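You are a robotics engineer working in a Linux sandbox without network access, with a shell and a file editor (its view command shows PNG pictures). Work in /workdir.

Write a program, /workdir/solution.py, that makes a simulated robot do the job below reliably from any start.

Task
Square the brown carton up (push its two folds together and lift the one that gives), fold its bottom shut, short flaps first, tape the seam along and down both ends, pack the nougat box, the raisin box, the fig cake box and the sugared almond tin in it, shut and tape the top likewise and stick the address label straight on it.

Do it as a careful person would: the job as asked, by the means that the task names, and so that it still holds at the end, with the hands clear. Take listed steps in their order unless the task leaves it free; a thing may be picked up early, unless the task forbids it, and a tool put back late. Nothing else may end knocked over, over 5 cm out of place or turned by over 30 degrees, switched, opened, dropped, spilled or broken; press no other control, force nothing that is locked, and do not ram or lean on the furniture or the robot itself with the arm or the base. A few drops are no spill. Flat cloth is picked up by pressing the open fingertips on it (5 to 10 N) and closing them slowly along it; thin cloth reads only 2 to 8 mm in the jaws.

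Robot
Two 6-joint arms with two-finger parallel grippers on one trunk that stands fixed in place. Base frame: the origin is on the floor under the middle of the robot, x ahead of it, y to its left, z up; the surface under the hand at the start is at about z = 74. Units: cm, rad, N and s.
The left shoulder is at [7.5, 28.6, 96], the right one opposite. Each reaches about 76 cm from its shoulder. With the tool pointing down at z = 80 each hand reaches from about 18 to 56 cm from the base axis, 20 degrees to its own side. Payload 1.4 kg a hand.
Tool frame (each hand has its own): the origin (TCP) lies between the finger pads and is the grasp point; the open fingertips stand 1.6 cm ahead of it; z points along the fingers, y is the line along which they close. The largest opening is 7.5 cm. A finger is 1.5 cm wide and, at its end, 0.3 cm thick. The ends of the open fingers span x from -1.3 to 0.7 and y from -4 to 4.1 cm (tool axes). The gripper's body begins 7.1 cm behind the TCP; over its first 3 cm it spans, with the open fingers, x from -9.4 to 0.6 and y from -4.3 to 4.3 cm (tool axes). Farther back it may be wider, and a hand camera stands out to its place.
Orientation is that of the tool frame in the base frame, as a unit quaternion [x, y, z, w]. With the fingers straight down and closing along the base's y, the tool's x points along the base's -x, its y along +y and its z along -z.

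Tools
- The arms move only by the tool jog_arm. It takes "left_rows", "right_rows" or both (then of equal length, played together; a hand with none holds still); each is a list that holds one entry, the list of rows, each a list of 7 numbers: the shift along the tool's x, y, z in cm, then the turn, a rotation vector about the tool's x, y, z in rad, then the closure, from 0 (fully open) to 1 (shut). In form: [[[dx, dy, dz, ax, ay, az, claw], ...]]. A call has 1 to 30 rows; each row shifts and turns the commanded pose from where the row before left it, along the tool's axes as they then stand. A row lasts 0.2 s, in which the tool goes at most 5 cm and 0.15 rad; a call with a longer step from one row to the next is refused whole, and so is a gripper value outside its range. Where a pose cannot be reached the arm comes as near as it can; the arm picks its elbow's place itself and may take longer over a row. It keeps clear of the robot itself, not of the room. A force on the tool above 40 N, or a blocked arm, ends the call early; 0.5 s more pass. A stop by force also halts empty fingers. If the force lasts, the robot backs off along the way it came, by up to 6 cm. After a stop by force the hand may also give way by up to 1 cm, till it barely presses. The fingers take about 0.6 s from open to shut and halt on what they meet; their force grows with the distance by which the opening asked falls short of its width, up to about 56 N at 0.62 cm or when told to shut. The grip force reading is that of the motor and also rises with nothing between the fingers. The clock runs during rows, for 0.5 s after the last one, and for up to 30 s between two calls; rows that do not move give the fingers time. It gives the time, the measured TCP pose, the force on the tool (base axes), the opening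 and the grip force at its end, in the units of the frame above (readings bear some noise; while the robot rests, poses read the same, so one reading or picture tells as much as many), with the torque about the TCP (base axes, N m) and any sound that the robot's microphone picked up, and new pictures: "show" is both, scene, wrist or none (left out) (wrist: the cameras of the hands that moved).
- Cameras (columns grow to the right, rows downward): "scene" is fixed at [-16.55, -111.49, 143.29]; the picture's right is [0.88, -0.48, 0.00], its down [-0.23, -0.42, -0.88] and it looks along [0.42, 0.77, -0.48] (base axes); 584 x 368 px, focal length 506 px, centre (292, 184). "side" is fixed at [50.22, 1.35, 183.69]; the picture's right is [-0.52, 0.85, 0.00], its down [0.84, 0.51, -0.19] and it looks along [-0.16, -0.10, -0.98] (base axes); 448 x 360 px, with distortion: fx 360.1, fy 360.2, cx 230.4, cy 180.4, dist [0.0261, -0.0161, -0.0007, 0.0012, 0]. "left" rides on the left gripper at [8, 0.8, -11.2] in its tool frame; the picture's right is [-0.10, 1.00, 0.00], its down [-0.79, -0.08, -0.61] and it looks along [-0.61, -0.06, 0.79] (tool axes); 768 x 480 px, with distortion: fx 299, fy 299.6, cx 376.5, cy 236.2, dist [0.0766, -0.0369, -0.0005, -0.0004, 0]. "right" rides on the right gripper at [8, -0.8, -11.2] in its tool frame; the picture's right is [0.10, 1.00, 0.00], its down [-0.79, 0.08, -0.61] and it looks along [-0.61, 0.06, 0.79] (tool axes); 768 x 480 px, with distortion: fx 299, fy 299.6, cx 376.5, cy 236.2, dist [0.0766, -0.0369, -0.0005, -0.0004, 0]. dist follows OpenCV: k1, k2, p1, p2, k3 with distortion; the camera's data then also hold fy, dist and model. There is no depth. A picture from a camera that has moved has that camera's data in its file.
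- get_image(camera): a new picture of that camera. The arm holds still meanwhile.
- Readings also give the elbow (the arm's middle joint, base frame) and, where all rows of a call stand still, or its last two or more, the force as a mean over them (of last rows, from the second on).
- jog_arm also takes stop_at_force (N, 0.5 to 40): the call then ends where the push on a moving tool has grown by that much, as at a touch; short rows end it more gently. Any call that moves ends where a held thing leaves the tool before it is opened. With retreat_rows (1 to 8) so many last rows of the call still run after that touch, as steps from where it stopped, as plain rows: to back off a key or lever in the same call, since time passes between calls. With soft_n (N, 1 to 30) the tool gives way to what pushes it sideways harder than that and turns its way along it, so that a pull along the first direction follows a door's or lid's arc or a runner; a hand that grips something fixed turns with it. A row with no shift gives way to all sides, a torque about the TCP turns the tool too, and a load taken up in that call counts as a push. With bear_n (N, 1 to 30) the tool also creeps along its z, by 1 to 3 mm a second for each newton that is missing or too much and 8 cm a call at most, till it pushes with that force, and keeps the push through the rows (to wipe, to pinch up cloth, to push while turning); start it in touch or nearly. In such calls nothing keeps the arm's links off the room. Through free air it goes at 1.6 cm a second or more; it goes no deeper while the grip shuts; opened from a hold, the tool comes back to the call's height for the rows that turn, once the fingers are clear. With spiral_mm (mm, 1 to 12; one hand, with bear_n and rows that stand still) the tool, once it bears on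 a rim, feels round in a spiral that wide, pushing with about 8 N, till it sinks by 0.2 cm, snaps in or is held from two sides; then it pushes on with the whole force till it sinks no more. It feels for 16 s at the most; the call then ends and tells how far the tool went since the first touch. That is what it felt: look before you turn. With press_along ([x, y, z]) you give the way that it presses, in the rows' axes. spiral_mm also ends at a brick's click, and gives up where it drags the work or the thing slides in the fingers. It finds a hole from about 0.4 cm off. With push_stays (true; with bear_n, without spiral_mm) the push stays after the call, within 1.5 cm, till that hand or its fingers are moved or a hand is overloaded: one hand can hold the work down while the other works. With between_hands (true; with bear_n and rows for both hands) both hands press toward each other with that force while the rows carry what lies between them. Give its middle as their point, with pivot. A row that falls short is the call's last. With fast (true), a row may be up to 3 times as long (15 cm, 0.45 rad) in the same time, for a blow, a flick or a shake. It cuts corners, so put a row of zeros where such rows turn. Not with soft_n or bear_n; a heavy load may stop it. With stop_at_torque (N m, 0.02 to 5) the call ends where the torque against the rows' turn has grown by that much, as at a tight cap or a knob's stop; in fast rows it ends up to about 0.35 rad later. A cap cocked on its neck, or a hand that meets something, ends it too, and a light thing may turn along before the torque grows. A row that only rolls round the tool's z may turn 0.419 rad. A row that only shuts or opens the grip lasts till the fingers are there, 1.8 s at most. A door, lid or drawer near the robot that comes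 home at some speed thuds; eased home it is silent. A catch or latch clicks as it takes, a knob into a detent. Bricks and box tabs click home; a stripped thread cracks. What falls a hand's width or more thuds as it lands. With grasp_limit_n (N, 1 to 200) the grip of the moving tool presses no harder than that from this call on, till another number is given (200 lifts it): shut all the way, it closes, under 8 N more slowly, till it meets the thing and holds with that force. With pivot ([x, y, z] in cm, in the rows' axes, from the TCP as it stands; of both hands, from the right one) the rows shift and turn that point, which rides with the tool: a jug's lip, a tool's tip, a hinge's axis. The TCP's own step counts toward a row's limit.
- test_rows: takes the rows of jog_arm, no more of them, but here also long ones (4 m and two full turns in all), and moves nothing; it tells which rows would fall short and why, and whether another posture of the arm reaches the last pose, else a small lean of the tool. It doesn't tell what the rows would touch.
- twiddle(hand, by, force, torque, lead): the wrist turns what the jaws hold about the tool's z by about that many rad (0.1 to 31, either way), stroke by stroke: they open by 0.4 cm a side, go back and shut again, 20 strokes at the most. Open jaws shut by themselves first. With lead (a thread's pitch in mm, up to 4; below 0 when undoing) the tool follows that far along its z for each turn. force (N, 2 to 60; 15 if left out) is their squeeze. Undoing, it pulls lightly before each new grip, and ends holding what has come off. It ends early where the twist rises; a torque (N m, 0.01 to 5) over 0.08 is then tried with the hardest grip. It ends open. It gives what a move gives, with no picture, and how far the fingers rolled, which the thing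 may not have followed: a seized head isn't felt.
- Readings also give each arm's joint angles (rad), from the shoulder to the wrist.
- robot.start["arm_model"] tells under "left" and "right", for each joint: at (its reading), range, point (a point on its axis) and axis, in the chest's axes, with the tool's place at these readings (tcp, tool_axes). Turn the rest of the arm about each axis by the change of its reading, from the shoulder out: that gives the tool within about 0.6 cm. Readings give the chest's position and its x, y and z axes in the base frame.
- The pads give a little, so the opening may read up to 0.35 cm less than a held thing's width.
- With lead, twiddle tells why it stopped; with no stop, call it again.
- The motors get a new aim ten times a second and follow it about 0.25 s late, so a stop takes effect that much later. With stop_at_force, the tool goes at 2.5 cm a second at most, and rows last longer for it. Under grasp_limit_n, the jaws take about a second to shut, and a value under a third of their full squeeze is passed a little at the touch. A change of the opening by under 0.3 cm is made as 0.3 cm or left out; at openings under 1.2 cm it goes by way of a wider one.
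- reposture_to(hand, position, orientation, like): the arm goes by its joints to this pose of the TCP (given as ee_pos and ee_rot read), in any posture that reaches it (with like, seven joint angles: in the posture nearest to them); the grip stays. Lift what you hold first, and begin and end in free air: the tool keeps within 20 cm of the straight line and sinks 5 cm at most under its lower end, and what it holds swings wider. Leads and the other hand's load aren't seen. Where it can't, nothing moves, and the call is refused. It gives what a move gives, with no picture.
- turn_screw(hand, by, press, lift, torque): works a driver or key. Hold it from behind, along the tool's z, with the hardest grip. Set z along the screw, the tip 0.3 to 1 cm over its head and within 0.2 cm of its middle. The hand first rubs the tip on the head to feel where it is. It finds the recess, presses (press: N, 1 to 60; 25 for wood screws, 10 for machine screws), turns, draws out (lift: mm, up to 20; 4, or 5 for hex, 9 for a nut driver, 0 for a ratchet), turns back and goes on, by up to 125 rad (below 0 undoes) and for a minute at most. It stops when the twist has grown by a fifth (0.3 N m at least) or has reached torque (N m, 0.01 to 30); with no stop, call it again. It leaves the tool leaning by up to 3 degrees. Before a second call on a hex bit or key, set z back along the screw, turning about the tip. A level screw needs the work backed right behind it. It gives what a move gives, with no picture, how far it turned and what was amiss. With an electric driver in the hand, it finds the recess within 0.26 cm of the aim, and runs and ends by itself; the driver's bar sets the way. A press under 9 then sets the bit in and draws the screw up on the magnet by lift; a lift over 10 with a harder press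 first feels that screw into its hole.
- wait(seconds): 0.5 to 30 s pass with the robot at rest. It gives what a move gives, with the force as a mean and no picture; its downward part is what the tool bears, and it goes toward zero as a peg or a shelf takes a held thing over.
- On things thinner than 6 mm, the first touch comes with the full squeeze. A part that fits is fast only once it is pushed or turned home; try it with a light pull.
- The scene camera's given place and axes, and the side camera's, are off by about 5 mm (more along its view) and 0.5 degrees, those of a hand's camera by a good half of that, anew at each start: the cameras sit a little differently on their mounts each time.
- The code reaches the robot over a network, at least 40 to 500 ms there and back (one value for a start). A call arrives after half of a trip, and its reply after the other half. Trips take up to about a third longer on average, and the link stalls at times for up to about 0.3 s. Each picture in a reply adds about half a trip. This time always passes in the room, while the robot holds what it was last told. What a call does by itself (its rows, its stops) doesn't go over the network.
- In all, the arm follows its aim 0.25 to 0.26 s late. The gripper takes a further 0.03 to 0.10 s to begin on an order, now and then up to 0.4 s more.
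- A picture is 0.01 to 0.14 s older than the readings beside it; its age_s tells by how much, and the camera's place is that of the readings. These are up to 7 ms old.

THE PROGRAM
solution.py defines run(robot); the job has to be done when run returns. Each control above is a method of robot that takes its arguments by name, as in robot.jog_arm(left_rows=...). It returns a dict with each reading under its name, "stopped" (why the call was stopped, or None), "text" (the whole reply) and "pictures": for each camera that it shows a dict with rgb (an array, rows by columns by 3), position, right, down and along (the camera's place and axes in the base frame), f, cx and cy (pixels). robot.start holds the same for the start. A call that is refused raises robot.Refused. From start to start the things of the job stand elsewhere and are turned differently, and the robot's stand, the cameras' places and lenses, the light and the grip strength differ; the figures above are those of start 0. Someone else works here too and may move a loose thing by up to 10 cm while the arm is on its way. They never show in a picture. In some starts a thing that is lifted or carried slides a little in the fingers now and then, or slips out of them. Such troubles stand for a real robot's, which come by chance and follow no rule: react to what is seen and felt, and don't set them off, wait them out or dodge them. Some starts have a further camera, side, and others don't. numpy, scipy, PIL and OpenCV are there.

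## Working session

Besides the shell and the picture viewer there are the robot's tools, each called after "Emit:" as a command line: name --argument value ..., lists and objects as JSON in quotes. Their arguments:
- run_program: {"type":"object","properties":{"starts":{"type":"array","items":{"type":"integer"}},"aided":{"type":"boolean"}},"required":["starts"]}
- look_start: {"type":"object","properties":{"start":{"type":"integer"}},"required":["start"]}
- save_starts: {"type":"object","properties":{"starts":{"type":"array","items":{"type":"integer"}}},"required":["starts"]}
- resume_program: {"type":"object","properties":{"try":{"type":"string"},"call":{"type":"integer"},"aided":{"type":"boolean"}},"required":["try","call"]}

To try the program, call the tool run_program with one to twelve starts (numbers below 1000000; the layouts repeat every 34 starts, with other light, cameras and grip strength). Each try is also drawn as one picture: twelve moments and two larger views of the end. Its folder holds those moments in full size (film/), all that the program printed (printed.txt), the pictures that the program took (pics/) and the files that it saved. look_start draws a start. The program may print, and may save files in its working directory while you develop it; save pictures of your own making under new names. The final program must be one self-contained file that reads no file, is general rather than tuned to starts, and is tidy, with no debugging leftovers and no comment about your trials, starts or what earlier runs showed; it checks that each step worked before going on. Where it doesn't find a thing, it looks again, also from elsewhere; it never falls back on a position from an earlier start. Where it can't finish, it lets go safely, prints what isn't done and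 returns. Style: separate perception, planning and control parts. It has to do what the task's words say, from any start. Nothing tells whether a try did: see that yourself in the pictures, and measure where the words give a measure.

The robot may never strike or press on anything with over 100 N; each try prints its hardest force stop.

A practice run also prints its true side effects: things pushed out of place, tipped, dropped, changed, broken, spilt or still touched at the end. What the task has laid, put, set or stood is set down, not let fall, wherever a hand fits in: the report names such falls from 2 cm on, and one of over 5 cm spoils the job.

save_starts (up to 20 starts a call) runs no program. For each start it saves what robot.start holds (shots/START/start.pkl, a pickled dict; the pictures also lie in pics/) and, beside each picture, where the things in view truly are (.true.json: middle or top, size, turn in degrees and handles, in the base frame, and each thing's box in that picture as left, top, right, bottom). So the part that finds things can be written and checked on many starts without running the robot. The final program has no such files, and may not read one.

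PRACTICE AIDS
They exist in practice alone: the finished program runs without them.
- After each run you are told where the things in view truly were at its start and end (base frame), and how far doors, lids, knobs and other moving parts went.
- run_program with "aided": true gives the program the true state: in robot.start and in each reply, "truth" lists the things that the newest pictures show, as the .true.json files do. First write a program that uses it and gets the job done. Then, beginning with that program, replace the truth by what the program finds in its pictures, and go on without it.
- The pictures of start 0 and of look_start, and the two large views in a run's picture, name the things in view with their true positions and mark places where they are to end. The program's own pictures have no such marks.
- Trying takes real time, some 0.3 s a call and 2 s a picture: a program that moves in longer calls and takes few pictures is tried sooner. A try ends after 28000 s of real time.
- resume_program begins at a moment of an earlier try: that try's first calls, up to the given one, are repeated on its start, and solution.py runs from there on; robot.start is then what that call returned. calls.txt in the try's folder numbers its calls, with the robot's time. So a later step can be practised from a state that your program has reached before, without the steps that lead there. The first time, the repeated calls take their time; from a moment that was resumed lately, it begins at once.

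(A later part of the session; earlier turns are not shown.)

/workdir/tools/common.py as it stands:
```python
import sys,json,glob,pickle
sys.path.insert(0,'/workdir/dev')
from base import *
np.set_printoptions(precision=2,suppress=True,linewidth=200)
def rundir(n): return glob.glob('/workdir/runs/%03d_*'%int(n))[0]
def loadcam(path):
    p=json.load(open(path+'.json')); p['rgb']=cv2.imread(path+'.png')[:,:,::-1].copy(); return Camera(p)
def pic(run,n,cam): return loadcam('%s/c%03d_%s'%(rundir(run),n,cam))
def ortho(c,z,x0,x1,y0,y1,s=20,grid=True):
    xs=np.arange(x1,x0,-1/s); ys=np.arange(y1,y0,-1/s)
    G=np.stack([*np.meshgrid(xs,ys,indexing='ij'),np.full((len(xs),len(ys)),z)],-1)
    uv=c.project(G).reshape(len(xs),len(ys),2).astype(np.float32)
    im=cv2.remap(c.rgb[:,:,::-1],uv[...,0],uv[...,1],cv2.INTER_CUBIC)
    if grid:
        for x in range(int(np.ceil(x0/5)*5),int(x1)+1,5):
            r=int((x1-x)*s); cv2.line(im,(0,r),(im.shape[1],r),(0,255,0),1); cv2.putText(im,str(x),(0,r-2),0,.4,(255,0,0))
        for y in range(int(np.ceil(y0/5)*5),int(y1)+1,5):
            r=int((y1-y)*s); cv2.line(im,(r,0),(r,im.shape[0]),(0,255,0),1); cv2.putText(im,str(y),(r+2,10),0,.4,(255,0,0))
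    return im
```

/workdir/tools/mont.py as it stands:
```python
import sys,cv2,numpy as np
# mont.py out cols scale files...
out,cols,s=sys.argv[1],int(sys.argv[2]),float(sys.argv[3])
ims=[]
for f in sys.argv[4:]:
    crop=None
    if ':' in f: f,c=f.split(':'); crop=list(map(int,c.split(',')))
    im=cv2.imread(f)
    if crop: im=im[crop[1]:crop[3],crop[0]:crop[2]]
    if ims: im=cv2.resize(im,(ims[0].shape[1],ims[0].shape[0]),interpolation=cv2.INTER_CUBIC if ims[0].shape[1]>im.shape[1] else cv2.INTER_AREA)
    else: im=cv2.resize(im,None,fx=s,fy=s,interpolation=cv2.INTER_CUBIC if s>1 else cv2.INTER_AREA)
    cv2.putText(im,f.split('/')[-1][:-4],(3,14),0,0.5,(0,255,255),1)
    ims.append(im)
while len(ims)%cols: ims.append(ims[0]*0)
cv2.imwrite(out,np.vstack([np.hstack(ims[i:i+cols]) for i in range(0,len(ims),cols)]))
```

```bash
cd /workdir; cat dev/steps.py
```

```text
DRY = False
def skim(rig, h, poses, own, want):
    for P in poses:
        rig.move(**{h: P}, speed=2.5, rest=1)
        rig.arms[h].trim = rig.arms[h].trim + 0.8 * Z * (want - (rig.at[h] @ own)[2])
def true_box():
    K, th = true_carton()
    return Pose(K @ vec(-7.5 * cs(th)[0], -7.5 + 7.5 * cs(th)[1], 0), K.R @ rot(Z, (90 - th) / 2))
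def stand(x, y, near=0):
    if DRY: return Pose((x, y, TABLE), rot(Z, near))
    B = true_box()
    return Pose((B.p[0], B.p[1], TABLE), rot(Z, near + wrap(heading(B.R[:, 0]) - near, 180)))
PARK = {'left': Pose((30, 22, 104), down(-15, 15)), 'right': Pose((30, -34, 104), down(10, 15))}
def margin(hand, poses):
    return min(solve_arm(hand, getattr(p, 'pose', p))[1] for p in poses)
def best(hand, options, make, enough=0.25):
    return max(options, key=lambda o: min(margin(hand, make(o)), enough))
def tumble(rig, H, half, pts, target, force=9.0, gap=7.5, lean=0, guard=False):
    """H: level frame between the hands, y to the left; pts: the hull in it."""
    depth = lambda a: -(pts @ rot(Y, a).T)[:, 2].min()
    def right(H, out, tilt):
        return H @ tip_at(-Y * (half + 0.3 + out), pivot_R(tilt))
    tilt = best('right', (10, 20, 30, 40, 50), lambda t: [right(H, 0, t), right(H.shifted(Z * 8), 5, t)])
    def hands(H, a, out=0, f=0, lean=0):
        d = rot(Y, 25 + a) @ X
        L = H @ tip_at(Y * (half + 0.2 + out), rot(X, lean) @ aim(-Y * cs(27)[0] + d * cs(27)[1], d))
        return dict(left=Push(L, -H.R[:, 1] * f), right=Push(right(H, out, tilt), H.R[:, 1] * f))
    hull = Block(H @ Pose((pts.max(0) + pts.min(0)) / 2), np.ptp(pts, axis=0))
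    travel(rig, 'left', hands(H, 0, 4)['left'].pose, [hull], 1 - gap / 7.5); kn(rig, 'round', [])
    if guard:
        rig.move(left=hands(H, 0, 1)['left'], rest=1, speed=8); rig.settle('left')
    else:
        travel(rig, 'right', hands(H, 0, 4)['right'].pose, [hull, GUN_BLOCK], 1)
        rig.move(**hands(H, 0, 2), rest=1, speed=8)
        rig.settle(*HANDS)
    rig.move(**hands(H, 0), speed=4)
    rig.move(**hands(H, 0, 0, force), speed=3, rest=1, show='scene'); kn(rig, 'held')
    E = Pose((target[0], target[1], H.p[2]), rot(Z, target[2]))
    for angles in [(a,) for a in range(0, 91, 15)]:
        way = []
        for a in angles:
            P = H.toward(E, min(1, a / 60)); P.p[2] = TABLE + depth(a) + 2.5
            way.append(hands(P, a, 0, force))
        rig.move(left=[w['left'] for w in way], right=[w['right'] for w in way], speed=8, rest=1, show='scene'); kn(rig, 'turn'); assert DRY or true_box().p[2] > 83
    P.p[2] = TABLE + depth(90) - 0.3
    rig.move(**hands(P, 90, 0, force), speed=3, rest=1); kn(rig, 'down')
    rig.move(**hands(P, 90, 0.5, 0), speed=3)
    way = [hands(P, 90, 3), hands(P.shifted(Z * 4), 50, 6)]
    rig.move(left=[w['left'] for w in way], right=[w['right'] for w in way], show='scene'); kn(rig, 'free', [])
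def corners(lo, hi): return np.array([[x, y, z] for x in (lo[0], hi[0]) for y in (lo[1], hi[1]) for z in (lo[2], hi[2])], float)
def swivel(rig, S, half, top, target, flap=0):
    """Pinch the near flap and turn the carton clockwise. S: stand frame with x away from the robot."""
    E = Pose((target[0], target[1], TABLE), rot(Z, target[2]))
    grips = [Pose((-half, 0, top - 7.5), rot(Y, -flap)) @ tip_at((0, y, 5.2), down(90, t)) for t in (30, 20, 40) for y in (-3, 0, -6)]
    G = best('right', grips, lambda G: [S.toward(E, t) @ G.ahead(-b).shifted(Z) for t in (0, 0.5, 1) for b in (0, 5)])
    P = S @ G
    travel(rig, 'right', P.ahead(-6).shifted(Z * 1), [tube(S @ Pose(R=rot(Z, 90)), top)], 0.4)
    rig.move(right=P, rest=1); rig.settle('right')
    rig.move(right=1, rest=6, grasp_limit_n=15); kn(rig, 'pinch %.2f' % rig.gap['right'], ['right'])
    rig.move(right=[S.toward(E, t).shifted(Z * 0.7) @ G for t in np.linspace(0, 1, 7)] + [E @ G], speed=8, rest=1); rig.settle('right'); kn(rig, 'yawed', ['right'])
    rig.move(right=0.4, rest=3)
    rig.move(right=(E @ G).ahead(-5).shifted(Z * 1), show='scene'); kn(rig, 'free', [])
def folder(S, half, hinge, r=5.8):
    def hands(a, f=0, out=0, up=0):
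        c, sn = cs(a); d = {}
        for h, sg in (('left', 1), ('right', -1)):
            own = vec(-1 + 1.5 * np.clip((a - 30) / 30, 0, 1), 0, 1.6)
            p = vec(0 if half > 10 else -2, sg * (half + out - r * sn + 0.2 * c), hinge + up + r * c + 0.2 * sn)
            d[h] = Push(S @ at_point(p, (rot(Y, -22) @ down(-90, 36) if sg > 0 else rot(Y, -3) @ down(90, 45)) if half > 10 else rot(Y, -20) @ down(-90 * sg, 47), own), S.R @ vec(0, -sg * c, -sn) * f, own)
        return d
    return hands
def fold(rig, S, half, hinge, moment, angles, r=5.8, ahead=0):
    """Fold the left and the right flap of the stand frame S (y across their hinges) at once."""
    hands = folder(S, half, hinge, r)
    hull = Block(S.shifted(Z * (hinge + 7.9) / 2), (38 - 2 * half, 2 * half + 3, hinge + 7.9))
    for h in ('right', 'left'):
        travel(rig, h, hands(22, 0, 4.5, 1)[h].pose, [hull, GUN_BLOCK], 0.3)
    rig.settle(*HANDS)
    rig.move(**hands(22), speed=4)
    for a in angles:
        at = lambda a: hands(a, moment / r * np.interp(a, (25, 50), (0, 1)))
        ok = rig.track(left=at(a)['left'], right=at(a + ahead * (90 - a) / 90)['right'], within=0.7, show='scene' if a in (60, angles[-1]) else 'none'); kn(rig, 'fold%d' % a)
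        assert DRY or max(np.linalg.norm(rig.error(h)) for h in HANDS) < 2.5
    mark(rig, 'folded%d' % half, stage=2.5 if half > 10 else 5)
    return hands
def unfold(rig, hands):
    way = [hands(75), hands(45, 0, 0, 2), hands(0, 0, 4, 2)]
    both(rig, way, speed=8, show='scene'); kn(rig, 'free', [])
OPEN_HULL = np.array([[x, y, z] for x in (-11.2, 11.2) for y in (-7.5, 7.5) for z in (-12.3, 12.3)])
SIZES = {'nougat box': (13, 5.2, 2.4), 'raisin box': (8.5, 5, 3.6), 'fig cake box': (8, 5, 3), 'sugared almond tin': (5.2, 5.2, 5.8)}
def true_blocks():
    b = [Block(Pose(TRUTH[n]['centre'], rot(Z, TRUTH[n]['yaw'])), s) for n, s in SIZES.items() if n in TRUTH and TRUTH[n]['centre'][1] > 9]

    b.append(Block(Pose((57.8, 23, 77.7)), (17, 12, 7.6)))
    b.append(Block(Pose((84, -15, 90)), (24, 60, 34)))
    return b
GUN_BLOCK = Block(Pose((46.1, -43.6, 76.9), rot(Z, 10)), (30, 13, 5.8))
def travel(rig, hand, goal, blocks, claw=None, load=np.zeros((0, 4)), spare=5.0):
    other = HANDS[hand == 'left']
    c, r = arm_balls(other, solve_arm(other, rig.at[other])[0], hand_balls(rig.gap[other]))
    gap = max(rig.gap[hand], 0 if claw is None else 7.5 * (1 - claw))
    space = Space(hand, np.r_[hand_balls(gap), load], list(blocks) + true_blocks(), (c[0], r))
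    q, m, _ = solve_arm(hand, getattr(goal, 'pose', goal))
    ends = space.room(np.array([solve_arm(hand, rig.goal(hand))[0], q]))
    path = m > 0 and next(filter(None, (space.route(solve_arm(hand, rig.goal(hand))[0], q, spare * k) for k in (1, 0.6, 0.3, 0.12))), None)
    if m < 0.08 or ends[1] < 0.5 or not path: print('travel', hand, 'margin %.2f' % m, q, 'room', ends, space.rooms(q[None])[0].round(1))
    if not path:
        print('no route'); pickle.dump((hand, space.own, [(b.pose.p, b.pose.R, b.half) for b in space.blocks], space.other, solve_arm(hand, rig.goal(hand))[0], q), open('noroute.pkl', 'wb')); raise SystemExit
    rows = rows_along(space, path)
    if isinstance(goal, Push): rows = [Push(p, goal.force, goal.point) for p in rows]
    return rig.move(**{hand: [p if claw is None else (p, claw) for p in rows]}, speed=25, spin=0.73, rest=1)
def tube(S, height=24.6):
    return Block(S.shifted(Z * height / 2), (24, 19, height))
def pivot_R(tilt): return rot(Y, -tilt) @ rot(X, 52) @ down(0)
def square(rig):
    F = true_flat()
    flat = Block(F @ Pose((4.8, 3.5, 0.6)), (24.6, 37, 1.2))
    own = vec(-0.25, 0.3, 1.6)
    T = lambda x, z, t=35, y=9: F @ at_point((x, y, z), rot(Y, -t) @ down(-90), own)
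    ownr = vec(-0.25, -0.3, 1.6)
    U = lambda y, z, lean=24, x=-4: F @ at_point((x, y, z), rot(X, lean) @ down(0, 8), ownr)
    travel(rig, 'right', U(-17.5, 2.5), [flat, GUN_BLOCK], 1)
    travel(rig, 'left', T(-9.5, 2.5), [flat], 1)
    rig.move(left=T(-9.3, 1.6), right=U(-17, 1.4), rest=1)
    rig.skim('left', F.R[:, 0], 2.7, hover=0.6)
    P = rig.goal('left').shifted(-Z * 0.3)
    rig.move(left=Push(P, F.R @ vec(0.5, 0, -9)), speed=2, rest=2); kn(rig, 'pin', ['left'])
    F = true_flat()
    E = rig.skim('right', F.R[:, 1], 3.6, hover=0.3) or rig.goal('right')
    _, y0, z = F.inv() @ (E @ ownr); print(y0, z)
    def Q(a, fa, fn, dr=0, lean=24, x=-4):
        c, sn = cs(a); r = 15.2 + dr
        return Push(U(y0 + 15.2 - r * c, z + r * sn, lean, x), F.R @ (vec(0, sn, c) * fn + vec(0, c, -sn) * fa), ownr)
    rig.move(right=Q(0, 2.5, 0), speed=2.5, rest=1)
    rig.move(right=[Q(*w) for w in [(5, 3, 1, 0, 28), (12, 3, 1, 0, 36), (25, 2.5, 1, 0, 52)]], speed=4, rest=1, show='scene'); kn(rig, 'lift', ['right'])
    assert DRY or TRUTH['left wall']['now'] > 15
    rig.move(right=[Q(*w) for w in [(45, 1, 1, -1, 60, -3), (65, 0, 1, -2.5, 60, 0.5), (87, 0, 1, -3.5, 54, 4)]], speed=7, rest=1); kn(rig, 'lift', ['right']); mark(rig, 'upright')
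    for top in (138, 138):
        way = [Q(a, 0, 1, -3.5, 54 - 0.4 * (a - 87), 4) for a in np.linspace(87, top, 4)]
        rig.move(right=way, speed=8, rest=10); kn(rig, 'over', ['right'])
        rig.move(right=[Q(a, 0, 0, -3.5, 54 - 0.4 * (a - 87), 4) for a in (125, 105, 87, 68)], speed=8, rest=2); kn(rig, 'back', [])
        if not DRY and TRUTH['left wall']['now'] > 85: break
    rig.move(left=[P.shifted(Z * 0.5), P.ahead(-3), P.ahead(-7).shifted(Z)], speed=5, rest=1, show='scene'); kn(rig, 'unpinned', [])

def both(rig, way, **kw):
    return rig.move(left=[w['left'] for w in way], right=[w['right'] for w in way], **kw)
def upend(rig, H, target, ready=False, half=11.17, depth=22.3, zg=6.2, lean=0):
    """H: level frame at the lying carton's middle, x away from its mouth."""
    def hands(S, turn, tilt, back=0, lift=0):
        z = depth * cs(turn)[1] + zg * cs(turn)[0] + lift
        return {h: (S @ tip_at((0, s * half, z), rot(Y, -tilt) @ rot(X, -s * lean) @ down(0))).ahead(-back) for h, s in zip(HANDS, (1, -1))}
    S = H @ Pose((-10.0, 0, 0)); S.p[2] = TABLE
    if not ready:
        for h in HANDS[::-1]:
            travel(rig, h, hands(S, 0, 69, 3.6)[h], [Block(H @ Pose((depth / 2 - 11.15, 0, 0)), (depth + 2.3, 2 * half + 0.6, 38 - 2 * half)), GUN_BLOCK], 0.55)
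        rig.settle(*HANDS)
        both(rig, [hands(S, 0, 69)], speed=5, rest=1); rig.settle(*HANDS); mark(rig, 'around', stage=1.5)
    rig.move(left=1, right=1, rest=6, grasp_limit_n=10); kn(rig, 'pinch %.2f %.2f' % (rig.gap['left'], rig.gap['right']), [])
    E = Pose((target[0], target[1], TABLE), rot(Z, target[2])) @ Pose((zg - 18.67 + half, 0, 0))
    M = S.toward(E, 0.5)
    both(rig, [hands(S.toward(M, a / 50), a, 69 - a, 0, 0.8) for a in range(10, 50, 10)] + [hands(M, 50, 19, 0, 0.3)], speed=8, rest=1, show='scene'); kn(rig, 'half', [])
    for h in HANDS:
        rig.move(**{h: 0.6}, rest=2)
        rig.move(**{h: hands(M, 50, 60, 0, 0.3)[h]}, rest=1); rig.settle(h)
        rig.move(**{h: 1}, rest=6, show='scene'); kn(rig, 'regrip %.2f %.2f' % (rig.gap['left'], rig.gap['right']), [])
    both(rig, [hands(M.toward(E, (a - 50) / 40), a, 110 - a, 0, 1.0) for a in range(60, 91, 10)] + [hands(E, 90, 20)], speed=8, rest=2, show='scene'); kn(rig, 'down')
    rig.move(left=0.6, right=0.6, rest=3)
    both(rig, [hands(E, 90, 20, 5)], speed=6, rest=1, show='scene'); kn(rig, 'free', [])
def long_grip(sg, S, hinge, a, lead=0):
    """Pinch on a long flap's end; S: stand frame with y along the carton, sg: the flap's side in x."""
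    H = S @ Pose((7.67 * sg, -8.9 if sg > 0 else -7.8, hinge), rot(Y, -a * sg))
    return H @ tip_at((0, 0, 4.3), rot(Y, -lead * sg) @ down(90, 75 if sg > 0 else 68))
def open_hull(S, hinge): return Block(S.shifted(Z * (hinge + 7.6) / 2), (16, 22.6, hinge + 7.6))
def take_flap(rig, sg, S, hinge):
    P = long_grip(sg, S, hinge, 0, 3 + 3 * sg)
    travel(rig, 'right', P.ahead(-6.5), [open_hull(S, hinge), GUN_BLOCK], 0.45)
    rig.move(right=P, rest=1, speed=8); rig.settle('right')
    rig.move(right=(long_grip(sg, S, hinge, 3, 2), 1), rest=5, grasp_limit_n=45); kn(rig, 'pinch %.2f' % rig.gap['right'], ['right'])
def bend(rig, sg, S, hinge, angles):
    for a in angles:
        rig.track(right=Push(long_grip(sg, S, hinge, a, 2), (0, 0, -1)), tries=1, within=0.8, show='scene'); kn(rig, 'bend%d %.2f' % (a, rig.gap['right']), ['right'])
def let_go(rig, sg, S, hinge):
    rig.call('wait', seconds=3)
    P = long_grip(sg, S, hinge, 44)
    rig.move(right=P, speed=6)
    rig.move(right=0.65, rest=2)
    rig.move(right=P.ahead(-6.5), speed=8, show='scene'); kn(rig, 'let go', [])
def carry(rig, sg, S, E, hinge, a=3):
    n = 2 + int(S.gap(E)[1] / 0.25)
    rig.move(right=[long_grip(sg, S.toward(E, k / n).shifted(Z * 0.3), hinge, a) for k in range(n + 1)] + [long_grip(sg, E, hinge, a)], speed=8, rest=1)
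    rig.settle('right', show='scene'); kn(rig, 'carried', ['right'])
def across(x, y, yaw): return stand(x, y, yaw + 90) @ Pose(R=rot(Z, -90))
A = Pose((41.5, -3.5, TABLE), rot(Z, -26))
B = Pose((50, -10, TABLE), rot(Z, -85))
def edge_pose(N, hinge, x, y, z, fw=10): return N @ at_point((x, y, hinge + z), rot(Y, -fw) @ rot(X, -44) @ down(90), vec(-1, 0, 1.6))
def first(rig, hinge):
    S = across(*A.p[:2], -26)
    take_flap(rig, -1, S, hinge)
    carry(rig, -1, S, A, hinge); mark(rig, 'pinched', stage=2.7)
    N = across(*A.p[:2], -26)
    E = lambda *a: edge_pose(N, hinge, *a)
    way = [E(2.5, 14, 5, 25), E(2.5, 5, 5, 18), E(3, -6.0, 4.5)]
    travel(rig, 'left', way[0], [open_hull(N, hinge)], 1); rig.settle('left')
    rig.move(left=way[1:], speed=8, rest=1); rig.settle('left')
    rig.move(left=Push(E(3.2, -6.0, -1.2), (0, 0, -2.5)), speed=5, rest=1, show='both'); kn(rig, 'held')
    bend(rig, -1, A, hinge, (20, 38))
    rig.move(left=[E(3.2, -6.0, 2), E(3, 5, 3, 18), E(3, 16, 4, 25)], speed=8); kn(rig, 'off', [])
    mark(rig, 'bent', stage=2.8)
    bend(rig, -1, A, hinge, (54, 70)); let_go(rig, -1, A, hinge); mark(rig, 'tucked', stage=3)
def second(rig, hinge):
    S = across(*A.p[:2], -26)
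    travel(rig, 'left', PARK['left'], [open_hull(S, hinge)])
    take_flap(rig, 1, S, hinge)
    carry(rig, 1, S, B, hinge)
    bend(rig, 1, B, hinge, (25, 50, 70)); let_go(rig, 1, B, hinge); mark(rig, 'second', stage=4)
def lid(S, hinge): return Block(S.shifted(Z * (hinge + 4.6) / 2), (16, 22.6, hinge + 4.6))
def weigh(S, hinge, z, f=0, y=-7.5):
    own = vec(0.5, 0, 1.6)
    return Push(S @ at_point((0, y, hinge + z), down(90, 48), own), (0, 0, -f), own)
def hold_shut(rig, hinge):
    S = across(*B.p[:2], -85)
    travel(rig, 'left', weigh(S, hinge, 7).pose, [lid(S, hinge)], 0.2); rig.settle('left')
    for z, f in ((3.6, 1), (2, 7), (0.2, 12)):
        rig.track(left=weigh(S, hinge, z, f), tries=2, show='scene'); kn(rig, 'weigh', ['left'])
GUN0 = Pose((46.1, -43.6, 76.9), rot(Z, 10)) @ Pose((13.4, -5.25, 0))
def take_gun(rig, blocks):
    P = GUN0 @ grip(30)
    travel(rig, 'right', P.shifted(Z * 7), blocks + [GUN_BLOCK], 0); rig.settle('right')
    rig.move(right=P.shifted(Z * 0.2), rest=1); rig.settle('right')
    rig.move(right=1, rest=5, grasp_limit_n=200); kn(rig, 'grip %.2f' % rig.gap['right'], ['right'])
    rig.arms['right'].weight, rig.arms['right'].weight_at = 4.0, grip(30).inv() @ vec(-12, 5, 0)
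    rig.move(right=P.shifted(Z * 12), rest=1, show='both')
GUN_BALLS = np.array([(0, 0, 1.5, 1.7), (0, 0, -1.5, 1.7), (-4, 2, 0, 3.5), (-10.3, 6.2, 0, 6.2), (-20, 4.4, 0, 2), (-26, 4.4, 0, 2.3)], float)
def gun_load(G): return np.c_[G.inv() @ GUN_BALLS[:, :3], GUN_BALLS[:, 3]]
def roller(S, y, z, phi, fy=0, fz=0, G=grip(30)):
    return Push(S @ gun((0, y, z), -90, phi) @ G, S.R @ vec(0, fy, fz), G.inv().p)
def rn(rig, S, s='', G=grip(30)):
    g = S.inv() @ rig.at['right'] @ G.inv()
    print('   roller', g.p.round(1), 'phi %.0f' % math.degrees(math.atan2(g.R[1, 0], -g.R[2, 0])), 'w', g.R[:, 2].round(2), end=' '); kn(rig, s, ['right'])
def short_grip(sg, S, hinge, a, back=0):
    return (S @ Pose((1.8, 11.17 * sg, hinge - 0.4), rot(X, a * sg)) @ tip_at((0, 0, 4.8), down(0, 36))).ahead(-back)
def crease(rig, sg, hinge):
    S = across(*A.p[:2], -26)
    G = lambda a, back=0: short_grip(sg, S, hinge, a, back)
    travel(rig, 'left', G(0, 5.8), [open_hull(S, hinge)], 0.4); rig.settle('left')
    rig.move(left=G(0), rest=1, speed=8); rig.settle('left')
    rig.move(left=1, rest=5, grasp_limit_n=45); kn(rig, 'pinch %.2f' % rig.gap['left'], ['left'])
    for a in (25, 52):
        rig.move(left=[G(a - 12), G(a)], speed=8, rest=1, show='scene'); kn(rig, 'crease%d' % a, ['left'])
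    rig.call('wait', seconds=2)
    rig.move(left=G(28), speed=8); rig.move(left=0.6, rest=2)
    rig.move(left=[G(28, 3), G(20, 7)], speed=8, show='scene'); kn(rig, 'let go', [])

def fit_grip(rig):
    if DRY: return grip(30)
    return (true_gun(rig.at['right'] @ grip(30).inv()) @ Pose((0.15, -1.15, 0))).inv() @ rig.at['right']
def gn(rig, S, G, s):
    g = S.inv() @ rig.at['right'] @ G.inv(); t = g if DRY else S.inv() @ true_gun(S @ g) @ Pose((0.15, -1.15, 0))
    print('  read', g.p.round(1), 'true', t.p.round(1), 'phi %.0f' % math.degrees(math.atan2(t.R[1, 0], -t.R[2, 0])), rig.reply.get('heard', ''), end=' '); kn(rig, s, ['right'])
def side_hold(S, hinge, z, f=0):
    own = vec(0.5, 0, 1.6)
    return Push(S @ at_point((-5.8, -5, hinge + z), down(40, 48), own), (0, 0, -f), own)
def tape(rig, hinge, stage, shift=7):
    top, end, r = hinge + 0.2, 11.35, 1.25
    S = across(50.9, -10.4, -87)
    def go(*w, s='', tries=2):
        if len(w) > 1: rig.move(right=[roller(S, *a, G=G) for a in w[:-1]], speed=4)
        rig.track(right=roller(S, *w[-1], G=G), speed=4, tries=tries, within=0.4, show='scene'); gn(rig, S, G, s)
    G = grip(30)
    if stage < 8:
        travel(rig, 'right', roller(S, end + 2, top + 3, 46).pose, [Block(S.shifted(Z * top / 2), (16, 23, top))], load=gun_load(G)); rig.move(right=(), show='scene')
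        G = fit_grip(rig)
        go((end + 3, top + 1, 42), (end + 3, top - 3.3, 35), s='behind'); mark(rig, 'behind', stage=8)
    G = fit_grip(rig)
    if stage < 9:
        go((end + r + 0.7, top - 3.3, 30), s='close')
        go((end + r, top - 3.3, 28, -3, 0), s='wall', tries=1)
        go((end + r, top - 2, 29, -3, 0), (end + r, top, 32, -3, 0), s='up', tries=1)
        go((end + r * 0.8, top + r * 0.8, 34, -2, 0), (end - 0.3, top + r + 0.2, 33, 0, 0), s='edge')
        go((end - 0.3, top + r, 33, 0, -6), s='top', tries=1)
        go((5, top + r, 30, 0, -6), s='roll', tries=1)
        go((0.5, top + r, 26, 0, -6), s='roll', tries=1)
        rig.move(left=[weigh(S, hinge, 1), weigh(S, hinge, 3, 0, -9), weigh(S @ Pose((-12, 0, 0)), hinge, 4, 0, -10)], speed=8, show='scene'); kn(rig, 'left off', [])
        mark(rig, 'half', stage=9)
    if stage < 10:
        go((-6, top + r, 40, 0, -6), s='roll', tries=1)
        go((-end + 0.5, top + r, 50, 0, -6), s='roll', tries=1)
        go((-end - r * 0.7, top + r * 0.7, 52, 0, -2), (-end - r - 0.3, top - 0.6, 55, 0, 0), s='edge')
        S = S @ Pose((0, shift, 0))
        go((-end - r, top - 0.6, 68, 0, 0), s='pushed')
        if not DRY: S = across(58, -10, -87)
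        travel(rig, 'left', side_hold(S, hinge, 3).pose, [Block(S.shifted(Z * top / 2), (16, 23, top))], 1); rig.settle('left')
        rig.move(left=side_hold(S, hinge, 0.2, 12), speed=4, rest=1, show='scene'); kn(rig, 'side hold', ['left']); mark(rig, 'side', stage=10)
    if not DRY: S = across(58, -10, -87)
    G = fit_grip(rig)
    go((-end - r, top - 0.3, 66, 4, 0), s='wall', tries=1)
    for k in (1, 2, 3):
        go((-end - r + 0.6 * k, top - 2 * k, 66, 4, 0), s='down', tries=1)
    mark(rig, 'down', stage=11)
    for phi in (50, 43, 36):
        go((-end - r + 1.2, top - 6, phi, 3, 0), s='tilt', tries=1)
    go((-end - 5, top - 6, 35), (-end - 5, top + 2, 35), s='off', tries=1)
    rig.move(left=[side_hold(S, hinge, 1), side_hold(S, hinge, 3).pose.ahead(-12)], show='both'); mark(rig, 'taped', stage=12)
def put_gun(rig, blocks):
    P = GUN0 @ grip(30)
    travel(rig, 'right', P.shifted(Z * 6), blocks, load=gun_load(grip(30)) * vec(1, 1, 1, 0.8)); rig.settle('right')
    rig.move(right=P.shifted(Z * 0.5), speed=5, rest=1, show='scene'); rig.arms['right'].weight = 0
    rig.move(right=P, speed=3, rest=1); rig.move(right=0, rest=3)
    rig.move(right=P.shifted(Z * 8), show='both'); print(TRUTH['red tape gun'])

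def turn_back(rig, S, E, force=5.0, lean=47, d=2.3, e=3.3):
    """S, E: stand frames before and after, x along the carton."""
    def hands(H, tilt, out=0, f=0, back=0):
        w = {}
        for h, sg in zip(HANDS, (1, -1)):
            own = vec(-0.25, 3.75 * sg, 1.5)
            P = H @ at_point(Y * sg * (7.85 + out - 0.07 * f), rot(Y, -tilt) @ rot(X, -lean * sg) @ down(0), own)
            w[h] = Push(P.ahead(-back), -H.R[:, 1] * sg * f, own)
        return w
    H = S @ Pose((d - 11.35, 0, e))
    hull = Block(S.shifted(Z * 8.7), (23, 16, 17.4))
    for h in HANDS: travel(rig, h, hands(H, 54, 0.8, 0, 5)[h].pose, [hull, GUN_BLOCK], 0)
    rig.settle(*HANDS)
    rig.move(**hands(H, 54, 1.0), rest=1, speed=6); rig.settle(*HANDS)
    rig.move(**hands(H, 54), speed=4)
    rig.move(**hands(H, 54, 0, force), speed=3, rest=1, show='both'); kn(rig, 'held'); mark(rig, 'squeezed', stage=13.5)
    T = E @ Pose((-2, 0, 26.2))
    for t in (0.35, 0.7, 1.0):
        both(rig, [hands(H.toward(T, t), 54 - 29 * t, 0, force)], speed=8, rest=1, show='scene'); kn(rig, 'lift')
    for way in (((0.5, 23.8), (4, 21.5)), ((7, 18), (11.35 - d, 17.35 - e))):
        both(rig, [hands(E @ Pose((x, 0, z)), 25, 0, force) for x, z in way], speed=6, rest=1, show='scene'); kn(rig, 'lower')
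    P = E @ Pose((11.35 - d, 0, 17.35 - e))
    rig.move(**hands(P, 25, 0.8, 0), speed=3)
    both(rig, [hands(P.shifted(Z * 2), 25, 1.8), hands(P.shifted(Z * 6), 25, 2, 0, 2)], speed=8, show='scene'); kn(rig, 'free', [])
GOODS = {'nougat box': (13, 5.2, 2.4), 'fig cake box': (8, 5, 3), 'raisin box': (8.5, 5, 3.6), 'sugared almond tin': (5.2, 5.2, 5.8)}
SLOTS = {'nougat box': (-3.5, -4.0, -15, 1.5, -12), 'fig cake box': (-4.7, 1.7, -4, 2.5, -14), 'raisin box': (4.7, 1.7, -5, 2.6, -14), 'sugared almond tin': (6.2, -3.9, -14, 0, -24)}
def item_grip(name, s, tilt, lean=0):
    return tip_at((s, 0, max(0.9, GOODS[name][2] - (2.4 if 'tin' in name else 1.8))), rot(X, lean) @ down(0, tilt))
def item_load(name, G):
    l, w, h = GOODS[name]
    return np.array([(*(G.inv() @ vec(x, 0, h / 2)), math.hypot(w, h) / 2 + 0.3) for x in np.linspace(-1, 1, 3) * (l - w) / 2])
def slot_path(C, name):
    x, y, lean, s, tilt = SLOTS[name]
    at = lambda y, z, lean: C @ Pose((x, y, z + abs(cs(lean)[1]) * 2.6), rot(X, lean) @ rot(Z, 180 * (x > 0))) @ item_grip(name, s, tilt)
    side = -1.5 + 0.35 * (y + 1.5) + lean * 0.07
    return [at(-2.5, 19.3, -22), at(side - 0.5, 12, min(lean, -10)), at(side + 0.3, 8.5, min(lean, -5)), at(y, 4.2 if 'tin' in name else 3.6, lean), at(y, 0.5, lean)]
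def true_item(name):
    t = TRUTH[name]; return Pose((*t['centre'][:2], TABLE), rot(Z, t['yaw']))
def pick(rig, name, P, blocks):
    travel(rig, 'left', P.ahead(-6), blocks, 0); rig.settle('left', show='wrist')
    rig.move(left=P.ahead(-2.5), speed=6, rest=1); rig.settle('left')
    rig.move(left=P, speed=4, rest=1); rig.settle('left')
    rig.move(left=1, rest=6, grasp_limit_n=16, show='both'); print(name, 'gap', rig.gap['left'], rig.reply['left_gripper_force'], rig.error('left'))
    rig.arms['left'].weight = 1.2
    rig.move(left=P.shifted(Z * 8), speed=8, rest=1); TRUTH.pop(name, None)
def let_down(rig, name, way, back):
    for P in way[:-1]:
        rig.move(left=P, speed=7, rest=1); e = rig.error('left'); rig.settle('left', tries=1, within=0.3); print('   e', e, rig.force['left'], end='')
    rig.move(left=way[-1], speed=3, rest=1, show='both'); print('   e', rig.error('left'), rig.force['left'], TRUTH.get(name, {}).get('centre'))
    rig.arms['left'].weight = 0
    rig.move(left=1 - (GOODS[name][1] + 0.9) / 7.5, rest=3)
    rig.move(left=back, speed=8, rest=1, show='both'); print({k: v for k, v in TRUTH.get(name, {}).items() if k in ('centre', 'yaw', 'tilt', 'call')})
def pack(rig, name, C):
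    hull = Block(C.shifted(Z * 8.7), (23, 16, 17.4))
    way = slot_path(C, name); G = item_grip(name, *SLOTS[name][3:]); I = true_item(name)
    picks = [I @ Pose(R=rot(Z, a)) @ G for a in range(0, 360, 15 if 'tin' in name else 180)]
    P = best('left', picks, lambda P: [P, P.ahead(-6), P.shifted(Z * 8)])
    pick(rig, name, P, [hull])
    travel(rig, 'left', way[0].shifted(Z * 3), [hull], load=item_load(name, G)); rig.settle('left', show='wrist')
    let_down(rig, name, way, way[-2::-1] + [way[0].shifted(Z * 2)]); kn(rig, 'packed', [])
def park(rig, name, target, blocks, s=0, tilts=(0, 15, 30)):
    I = true_item(name)
    options = [(I @ Pose(R=rot(Z, a)), item_grip(name, s, t)) for a in range(0, 360, 15 if 'tin' in name else 180) for t in tilts]
    I, G = best('left', options, lambda o: [o[0] @ o[1], (o[0] @ o[1]).shifted(Z * 8), target @ o[1]])
    pick(rig, name, I @ G, blocks)
    P = target @ G
    travel(rig, 'left', P.shifted(Z * 6), blocks, load=item_load(name, G)); rig.settle('left')
    let_down(rig, name, [P.shifted(Z * 2), P.shifted(Z * 0.1)], [P.ahead(-7)])
    if DRY: TRUTH[name] = dict(centre=target.p + Z * 1.5, yaw=heading(target.R[:, 0]))
def bring(rig, S, E, hinge, lift=0.4):
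    """S, E: stand frames (x along the carton). Pinch an upright flap and move the carton."""
    options = [(h, Pose(R=rot(Z, a)) @ tip_at((x, 7.67 if a % 180 == 0 else 11.17, hinge + 4.8), down(r, t)))
               for h in HANDS for a in (0, 90, 180, 270) for x in (0,) for r in (0, 180) for t in (0, 15, 30, 45)]
    path = lambda G: [(S @ G).ahead(-5)] + [S.toward(E, t).shifted(Z * lift) @ G for t in np.linspace(0, 1, 6)] + [E @ G, (E @ G).ahead(-5)]
    h, G = max(options, key=lambda o: min(margin(o[0], path(o[1])), 0.3) + 0.01 * (o[0] == 'right'))
    way = path(G); hull = Block(S.shifted(Z * (hinge + 7.5) / 2), (23, 16, hinge + 7.5))
    o = HANDS[h == 'left']; travel(rig, o, PARK[o], [hull, GUN_BLOCK])
    travel(rig, h, way[0], [hull, GUN_BLOCK], 0.3); rig.settle(h)
    rig.move(**{h: S @ G}, speed=6, rest=1); rig.settle(h)
    rig.move(**{h: 1}, rest=5, grasp_limit_n=30); kn(rig, 'pinch %s %.2f' % (h, rig.gap[h]), [h])
    rig.move(**{h: way[1:-1]}, speed=7, rest=1); rig.settle(h)
    rig.move(**{h: 0.6}, rest=3); rig.move(**{h: way[-1]}, speed=8, show='scene'); kn(rig, 'brought', [])
    travel(rig, h, PARK[h], [Block(E.shifted(Z * (hinge + 7.5) / 2), (23, 16, hinge + 7.5)), GUN_BLOCK])
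```

```bash
cd /workdir; ls runs/085_start42 runs/085_start42/film runs/085_start42/pics | head -80; cat runs/085_start42/printed.txt; cat tools/v.py; cat tools/lg.py; python3 tools/lg.py 85 277-300 lq
```

```text
runs/085_start42:
c278_left.json
c278_left.png
c279_left.json
c279_left.png
c285_left.json
c285_left.png
c285_scene.json
c285_scene.png
c289_left.json
c289_left.png
c290_left.json
c290_left.png
c294_scene.json
c294_scene.png
calls.txt
film
film.png
log.pkl
pics
printed.txt
solution.py

runs/085_start42/film:
00_522s.png
01_550s.png
02_550s.png
03_580s.png
04_612s.png
05_612s.png
06_645s.png
07_645s.png
08_651s.png
09_672s.png
10_672s.png
11_673s.png

runs/085_start42/pics:
335_left.json
335_left.png
336_left.json
336_left.png
343_left.json
343_left.png
343_scene.json
343_scene.png
347_left.json
347_left.png
348_left.json
348_left.png
352_scene.json
352_scene.png
nougat box gap 5.11 11.1 [ 0.07 -0.06  0.17]
   e [-0.96  1.51 -3.83] [ 2.4 -1.4  6.7]   e [ -1.1    4.22 -10.66] [-5.   1.9 21.3]!! #293 stopped in row 4 (left hand): the arm was blocked (hand on something outside); the commanded pose is now the measured one
#294 abort W88 B 90 90 90 90 T 1~ 16 1 -22 c[47.2 8.9 85.4] x[0 0.04 -1 ] z[-1 0.09 0 ] | l[51.8 -5.3 100.6] e[4.5 -4.7 11.5] F[0 0 -0] r[29 -33.7 105.3] e[-1 0.3 1.3] F[0 -1 1]
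#!/usr/bin/env python3
# v.py run cols scale spec...   spec: 12s (scene) 12l 12r 12d (side), optional :x0,y0,x1,y1 ; 'S','D','L','R' = all of that camera; fN = film frame
import sys,glob,os,subprocess
d=glob.glob('/workdir/runs/%03d_*'%int(sys.argv[1]))[0]
N={'s':'scene','l':'left','r':'right','d':'side'}; fs=[]
for a in sys.argv[4:]:
    a,_,c=a.partition(':'); c=':'+c if c else ''
    if a in 'SDLR': fs+=[f+c for f in sorted(glob.glob(d+'/c*_%s.png'%N[a.lower()]))]
    elif a[0]=='f': fs+=[f+c for f in sorted(glob.glob(d+'/film/%s*.png'%('%02d'%int(a[1:]) if a[1:] else '')))]
    else: fs.append(d+'/c%03d_%s.png'%(int(a[:-1]),N[a[-1]])+c)
if os.path.exists('/workdir/view/a.png'): os.remove('/workdir/view/a.png')
subprocess.run(['python3','/workdir/tools/mont.py','/workdir/view/a.png',sys.argv[2],sys.argv[3]]+fs)
import sys; sys.path.insert(0,'/workdir/tools')
from common import *
L=pickle.load(open(rundir(sys.argv[1])+'/log.pkl','rb')); a,b=map(int,sys.argv[2].split('-'))
for r in L:
    if a<=r['call']<=b and 'left_ee_pos' in r:
        o=[]
        for h in HANDS:
            if h[0] in sys.argv[3]:
                P=Pose(r[h+'_ee_pos'],Rotation.from_quat(r[h+'_ee_rot']).as_matrix())
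                o.append('tip%s F%s T%s'%((P@TIP).round(2),np.round(r[h+'_contact_force']),np.round(r[h+'_torque'],1))+(' q%s'%np.round(r[h+'_joint angles'],2) if 'q' in sys.argv[3] else ''))
        print(r['call'],*o)
277 tip[39.04 33.69 80.23] F[ 0. -1.  1.] T[-0.  0.  0.] q[ 0.12  0.4   0.    2.07  0.66  1.76 -1.58]
278 tip[39.   34.4  80.27] F[0. 0. 0.] T[0. 0. 0.] q[ 0.1   0.4   0.    2.07  0.67  1.76 -1.61]
279 tip[38.99 34.44 80.39] F[-0. -1. -0.] T[-0.  0.  0.] q[ 0.1   0.4   0.    2.06  0.68  1.76 -1.61]
280 tip[39.47 34.89 77.6 ] F[ 1. -1.  0.] T[-0. -0.  0.] q[ 0.08  0.48  0.    2.09  0.56  1.76 -1.62]
281 tip[39.34 35.08 77.28] F[1. 0. 1.] T[-0.  0.  0.] q[ 0.08  0.48  0.    2.1   0.55  1.76 -1.63]
282 tip[39.5  35.43 74.78] F[-0.  0. -0.] T[-0.  0.  0.] q[ 0.06  0.56  0.    2.12  0.45  1.76 -1.64]
283 tip[39.27 35.62 74.69] F[ 0.  0. -0.] T[-0.  0.  0.] q[ 0.06  0.56  0.    2.12  0.45  1.76 -1.65]
284 tip[39.25 35.6  74.71] F[-1.  1. -0.] T[-0. -0.  0.] q[ 0.06  0.56  0.    2.12  0.45  1.76 -1.65]
285 tip[39.33 35.67 74.73] F[-1. -1.  0.] T[ 0. -0.  0.] q[ 0.06  0.56  0.    2.12  0.45  1.76 -1.65]
286 tip[39.57 35.54 82.7 ] F[ 0.  0. -2.] T[-0. -0. -0.] q[ 0.06  0.35  0.    2.03  0.74  1.77 -1.65]
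287 tip[55.95 24.28 99.16] F[-2.  1. -3.] T[0. 0. 0.] q[0.22 0.48 0.   1.22 0.84 1.89 0.09]
288 tip[47.56 -0.6  98.93] F[ 2. -0.  1.] T[ 0.1 -0.   0.1] q[0.46 0.63 0.   1.04 1.08 1.28 1.38]
289 tip[46.6  -0.34 99.05] F[3. 1. 4.] T[ 0.1  0.  -0. ] q[0.46 0.55 0.   1.17 1.   1.27 1.38]
290 tip[46.54 -0.62 99.05] F[ 3. -1.  5.] T[0.  0.1 0. ] q[0.46 0.52 0.   1.23 0.94 1.25 1.38]
291 tip[47.36 -1.51 98.94] F[ 2. -1.  7.] T[ 0.1  0.1 -0. ] q[0.46 0.51 0.   1.29 0.82 1.22 1.38]
292 tip[48.7  -5.16 98.2 ] F[-5.  2. 21.] T[1.1 0.1 0.2] q[0.49 0.68 0.   1.06 0.89 1.16 1.41]
293 tip[52.64 -6.13 99.5 ] F[ 0.  0. -0.] T[-0. -0.  0.] q[0.48 0.65 0.   1.17 0.58 1.18 1.4 ]
```

```bash
cd /workdir; python3 tools/v.py 85 3 0.9 285s f8 f9 289l:0,0,768,480 285l 294s; grep -n "" runs/085_start42/calls.txt | tail -20
```

```text
275:275 628.9 s jog_arm
276:276 633.0 s jog_arm
277:277 636.9 s jog_arm
278:278 638.2 s jog_arm
279:279 639.7 s jog_arm
280:280 641.6 s jog_arm
281:281 642.8 s jog_arm
282:282 644.8 s jog_arm
283:283 646.0 s jog_arm
284:284 647.3 s jog_arm
285:285 651.1 s jog_arm
286:286 653.7 s jog_arm
287:287 658.3 s jog_arm
288:288 662.5 s jog_arm
289:289 663.8 s jog_arm
290:290 665.2 s jog_arm
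291:291 667.1 s jog_arm
292:292 669.8 s jog_arm
293:293 672.0 s jog_arm
294:294 672.4 s get_image
```

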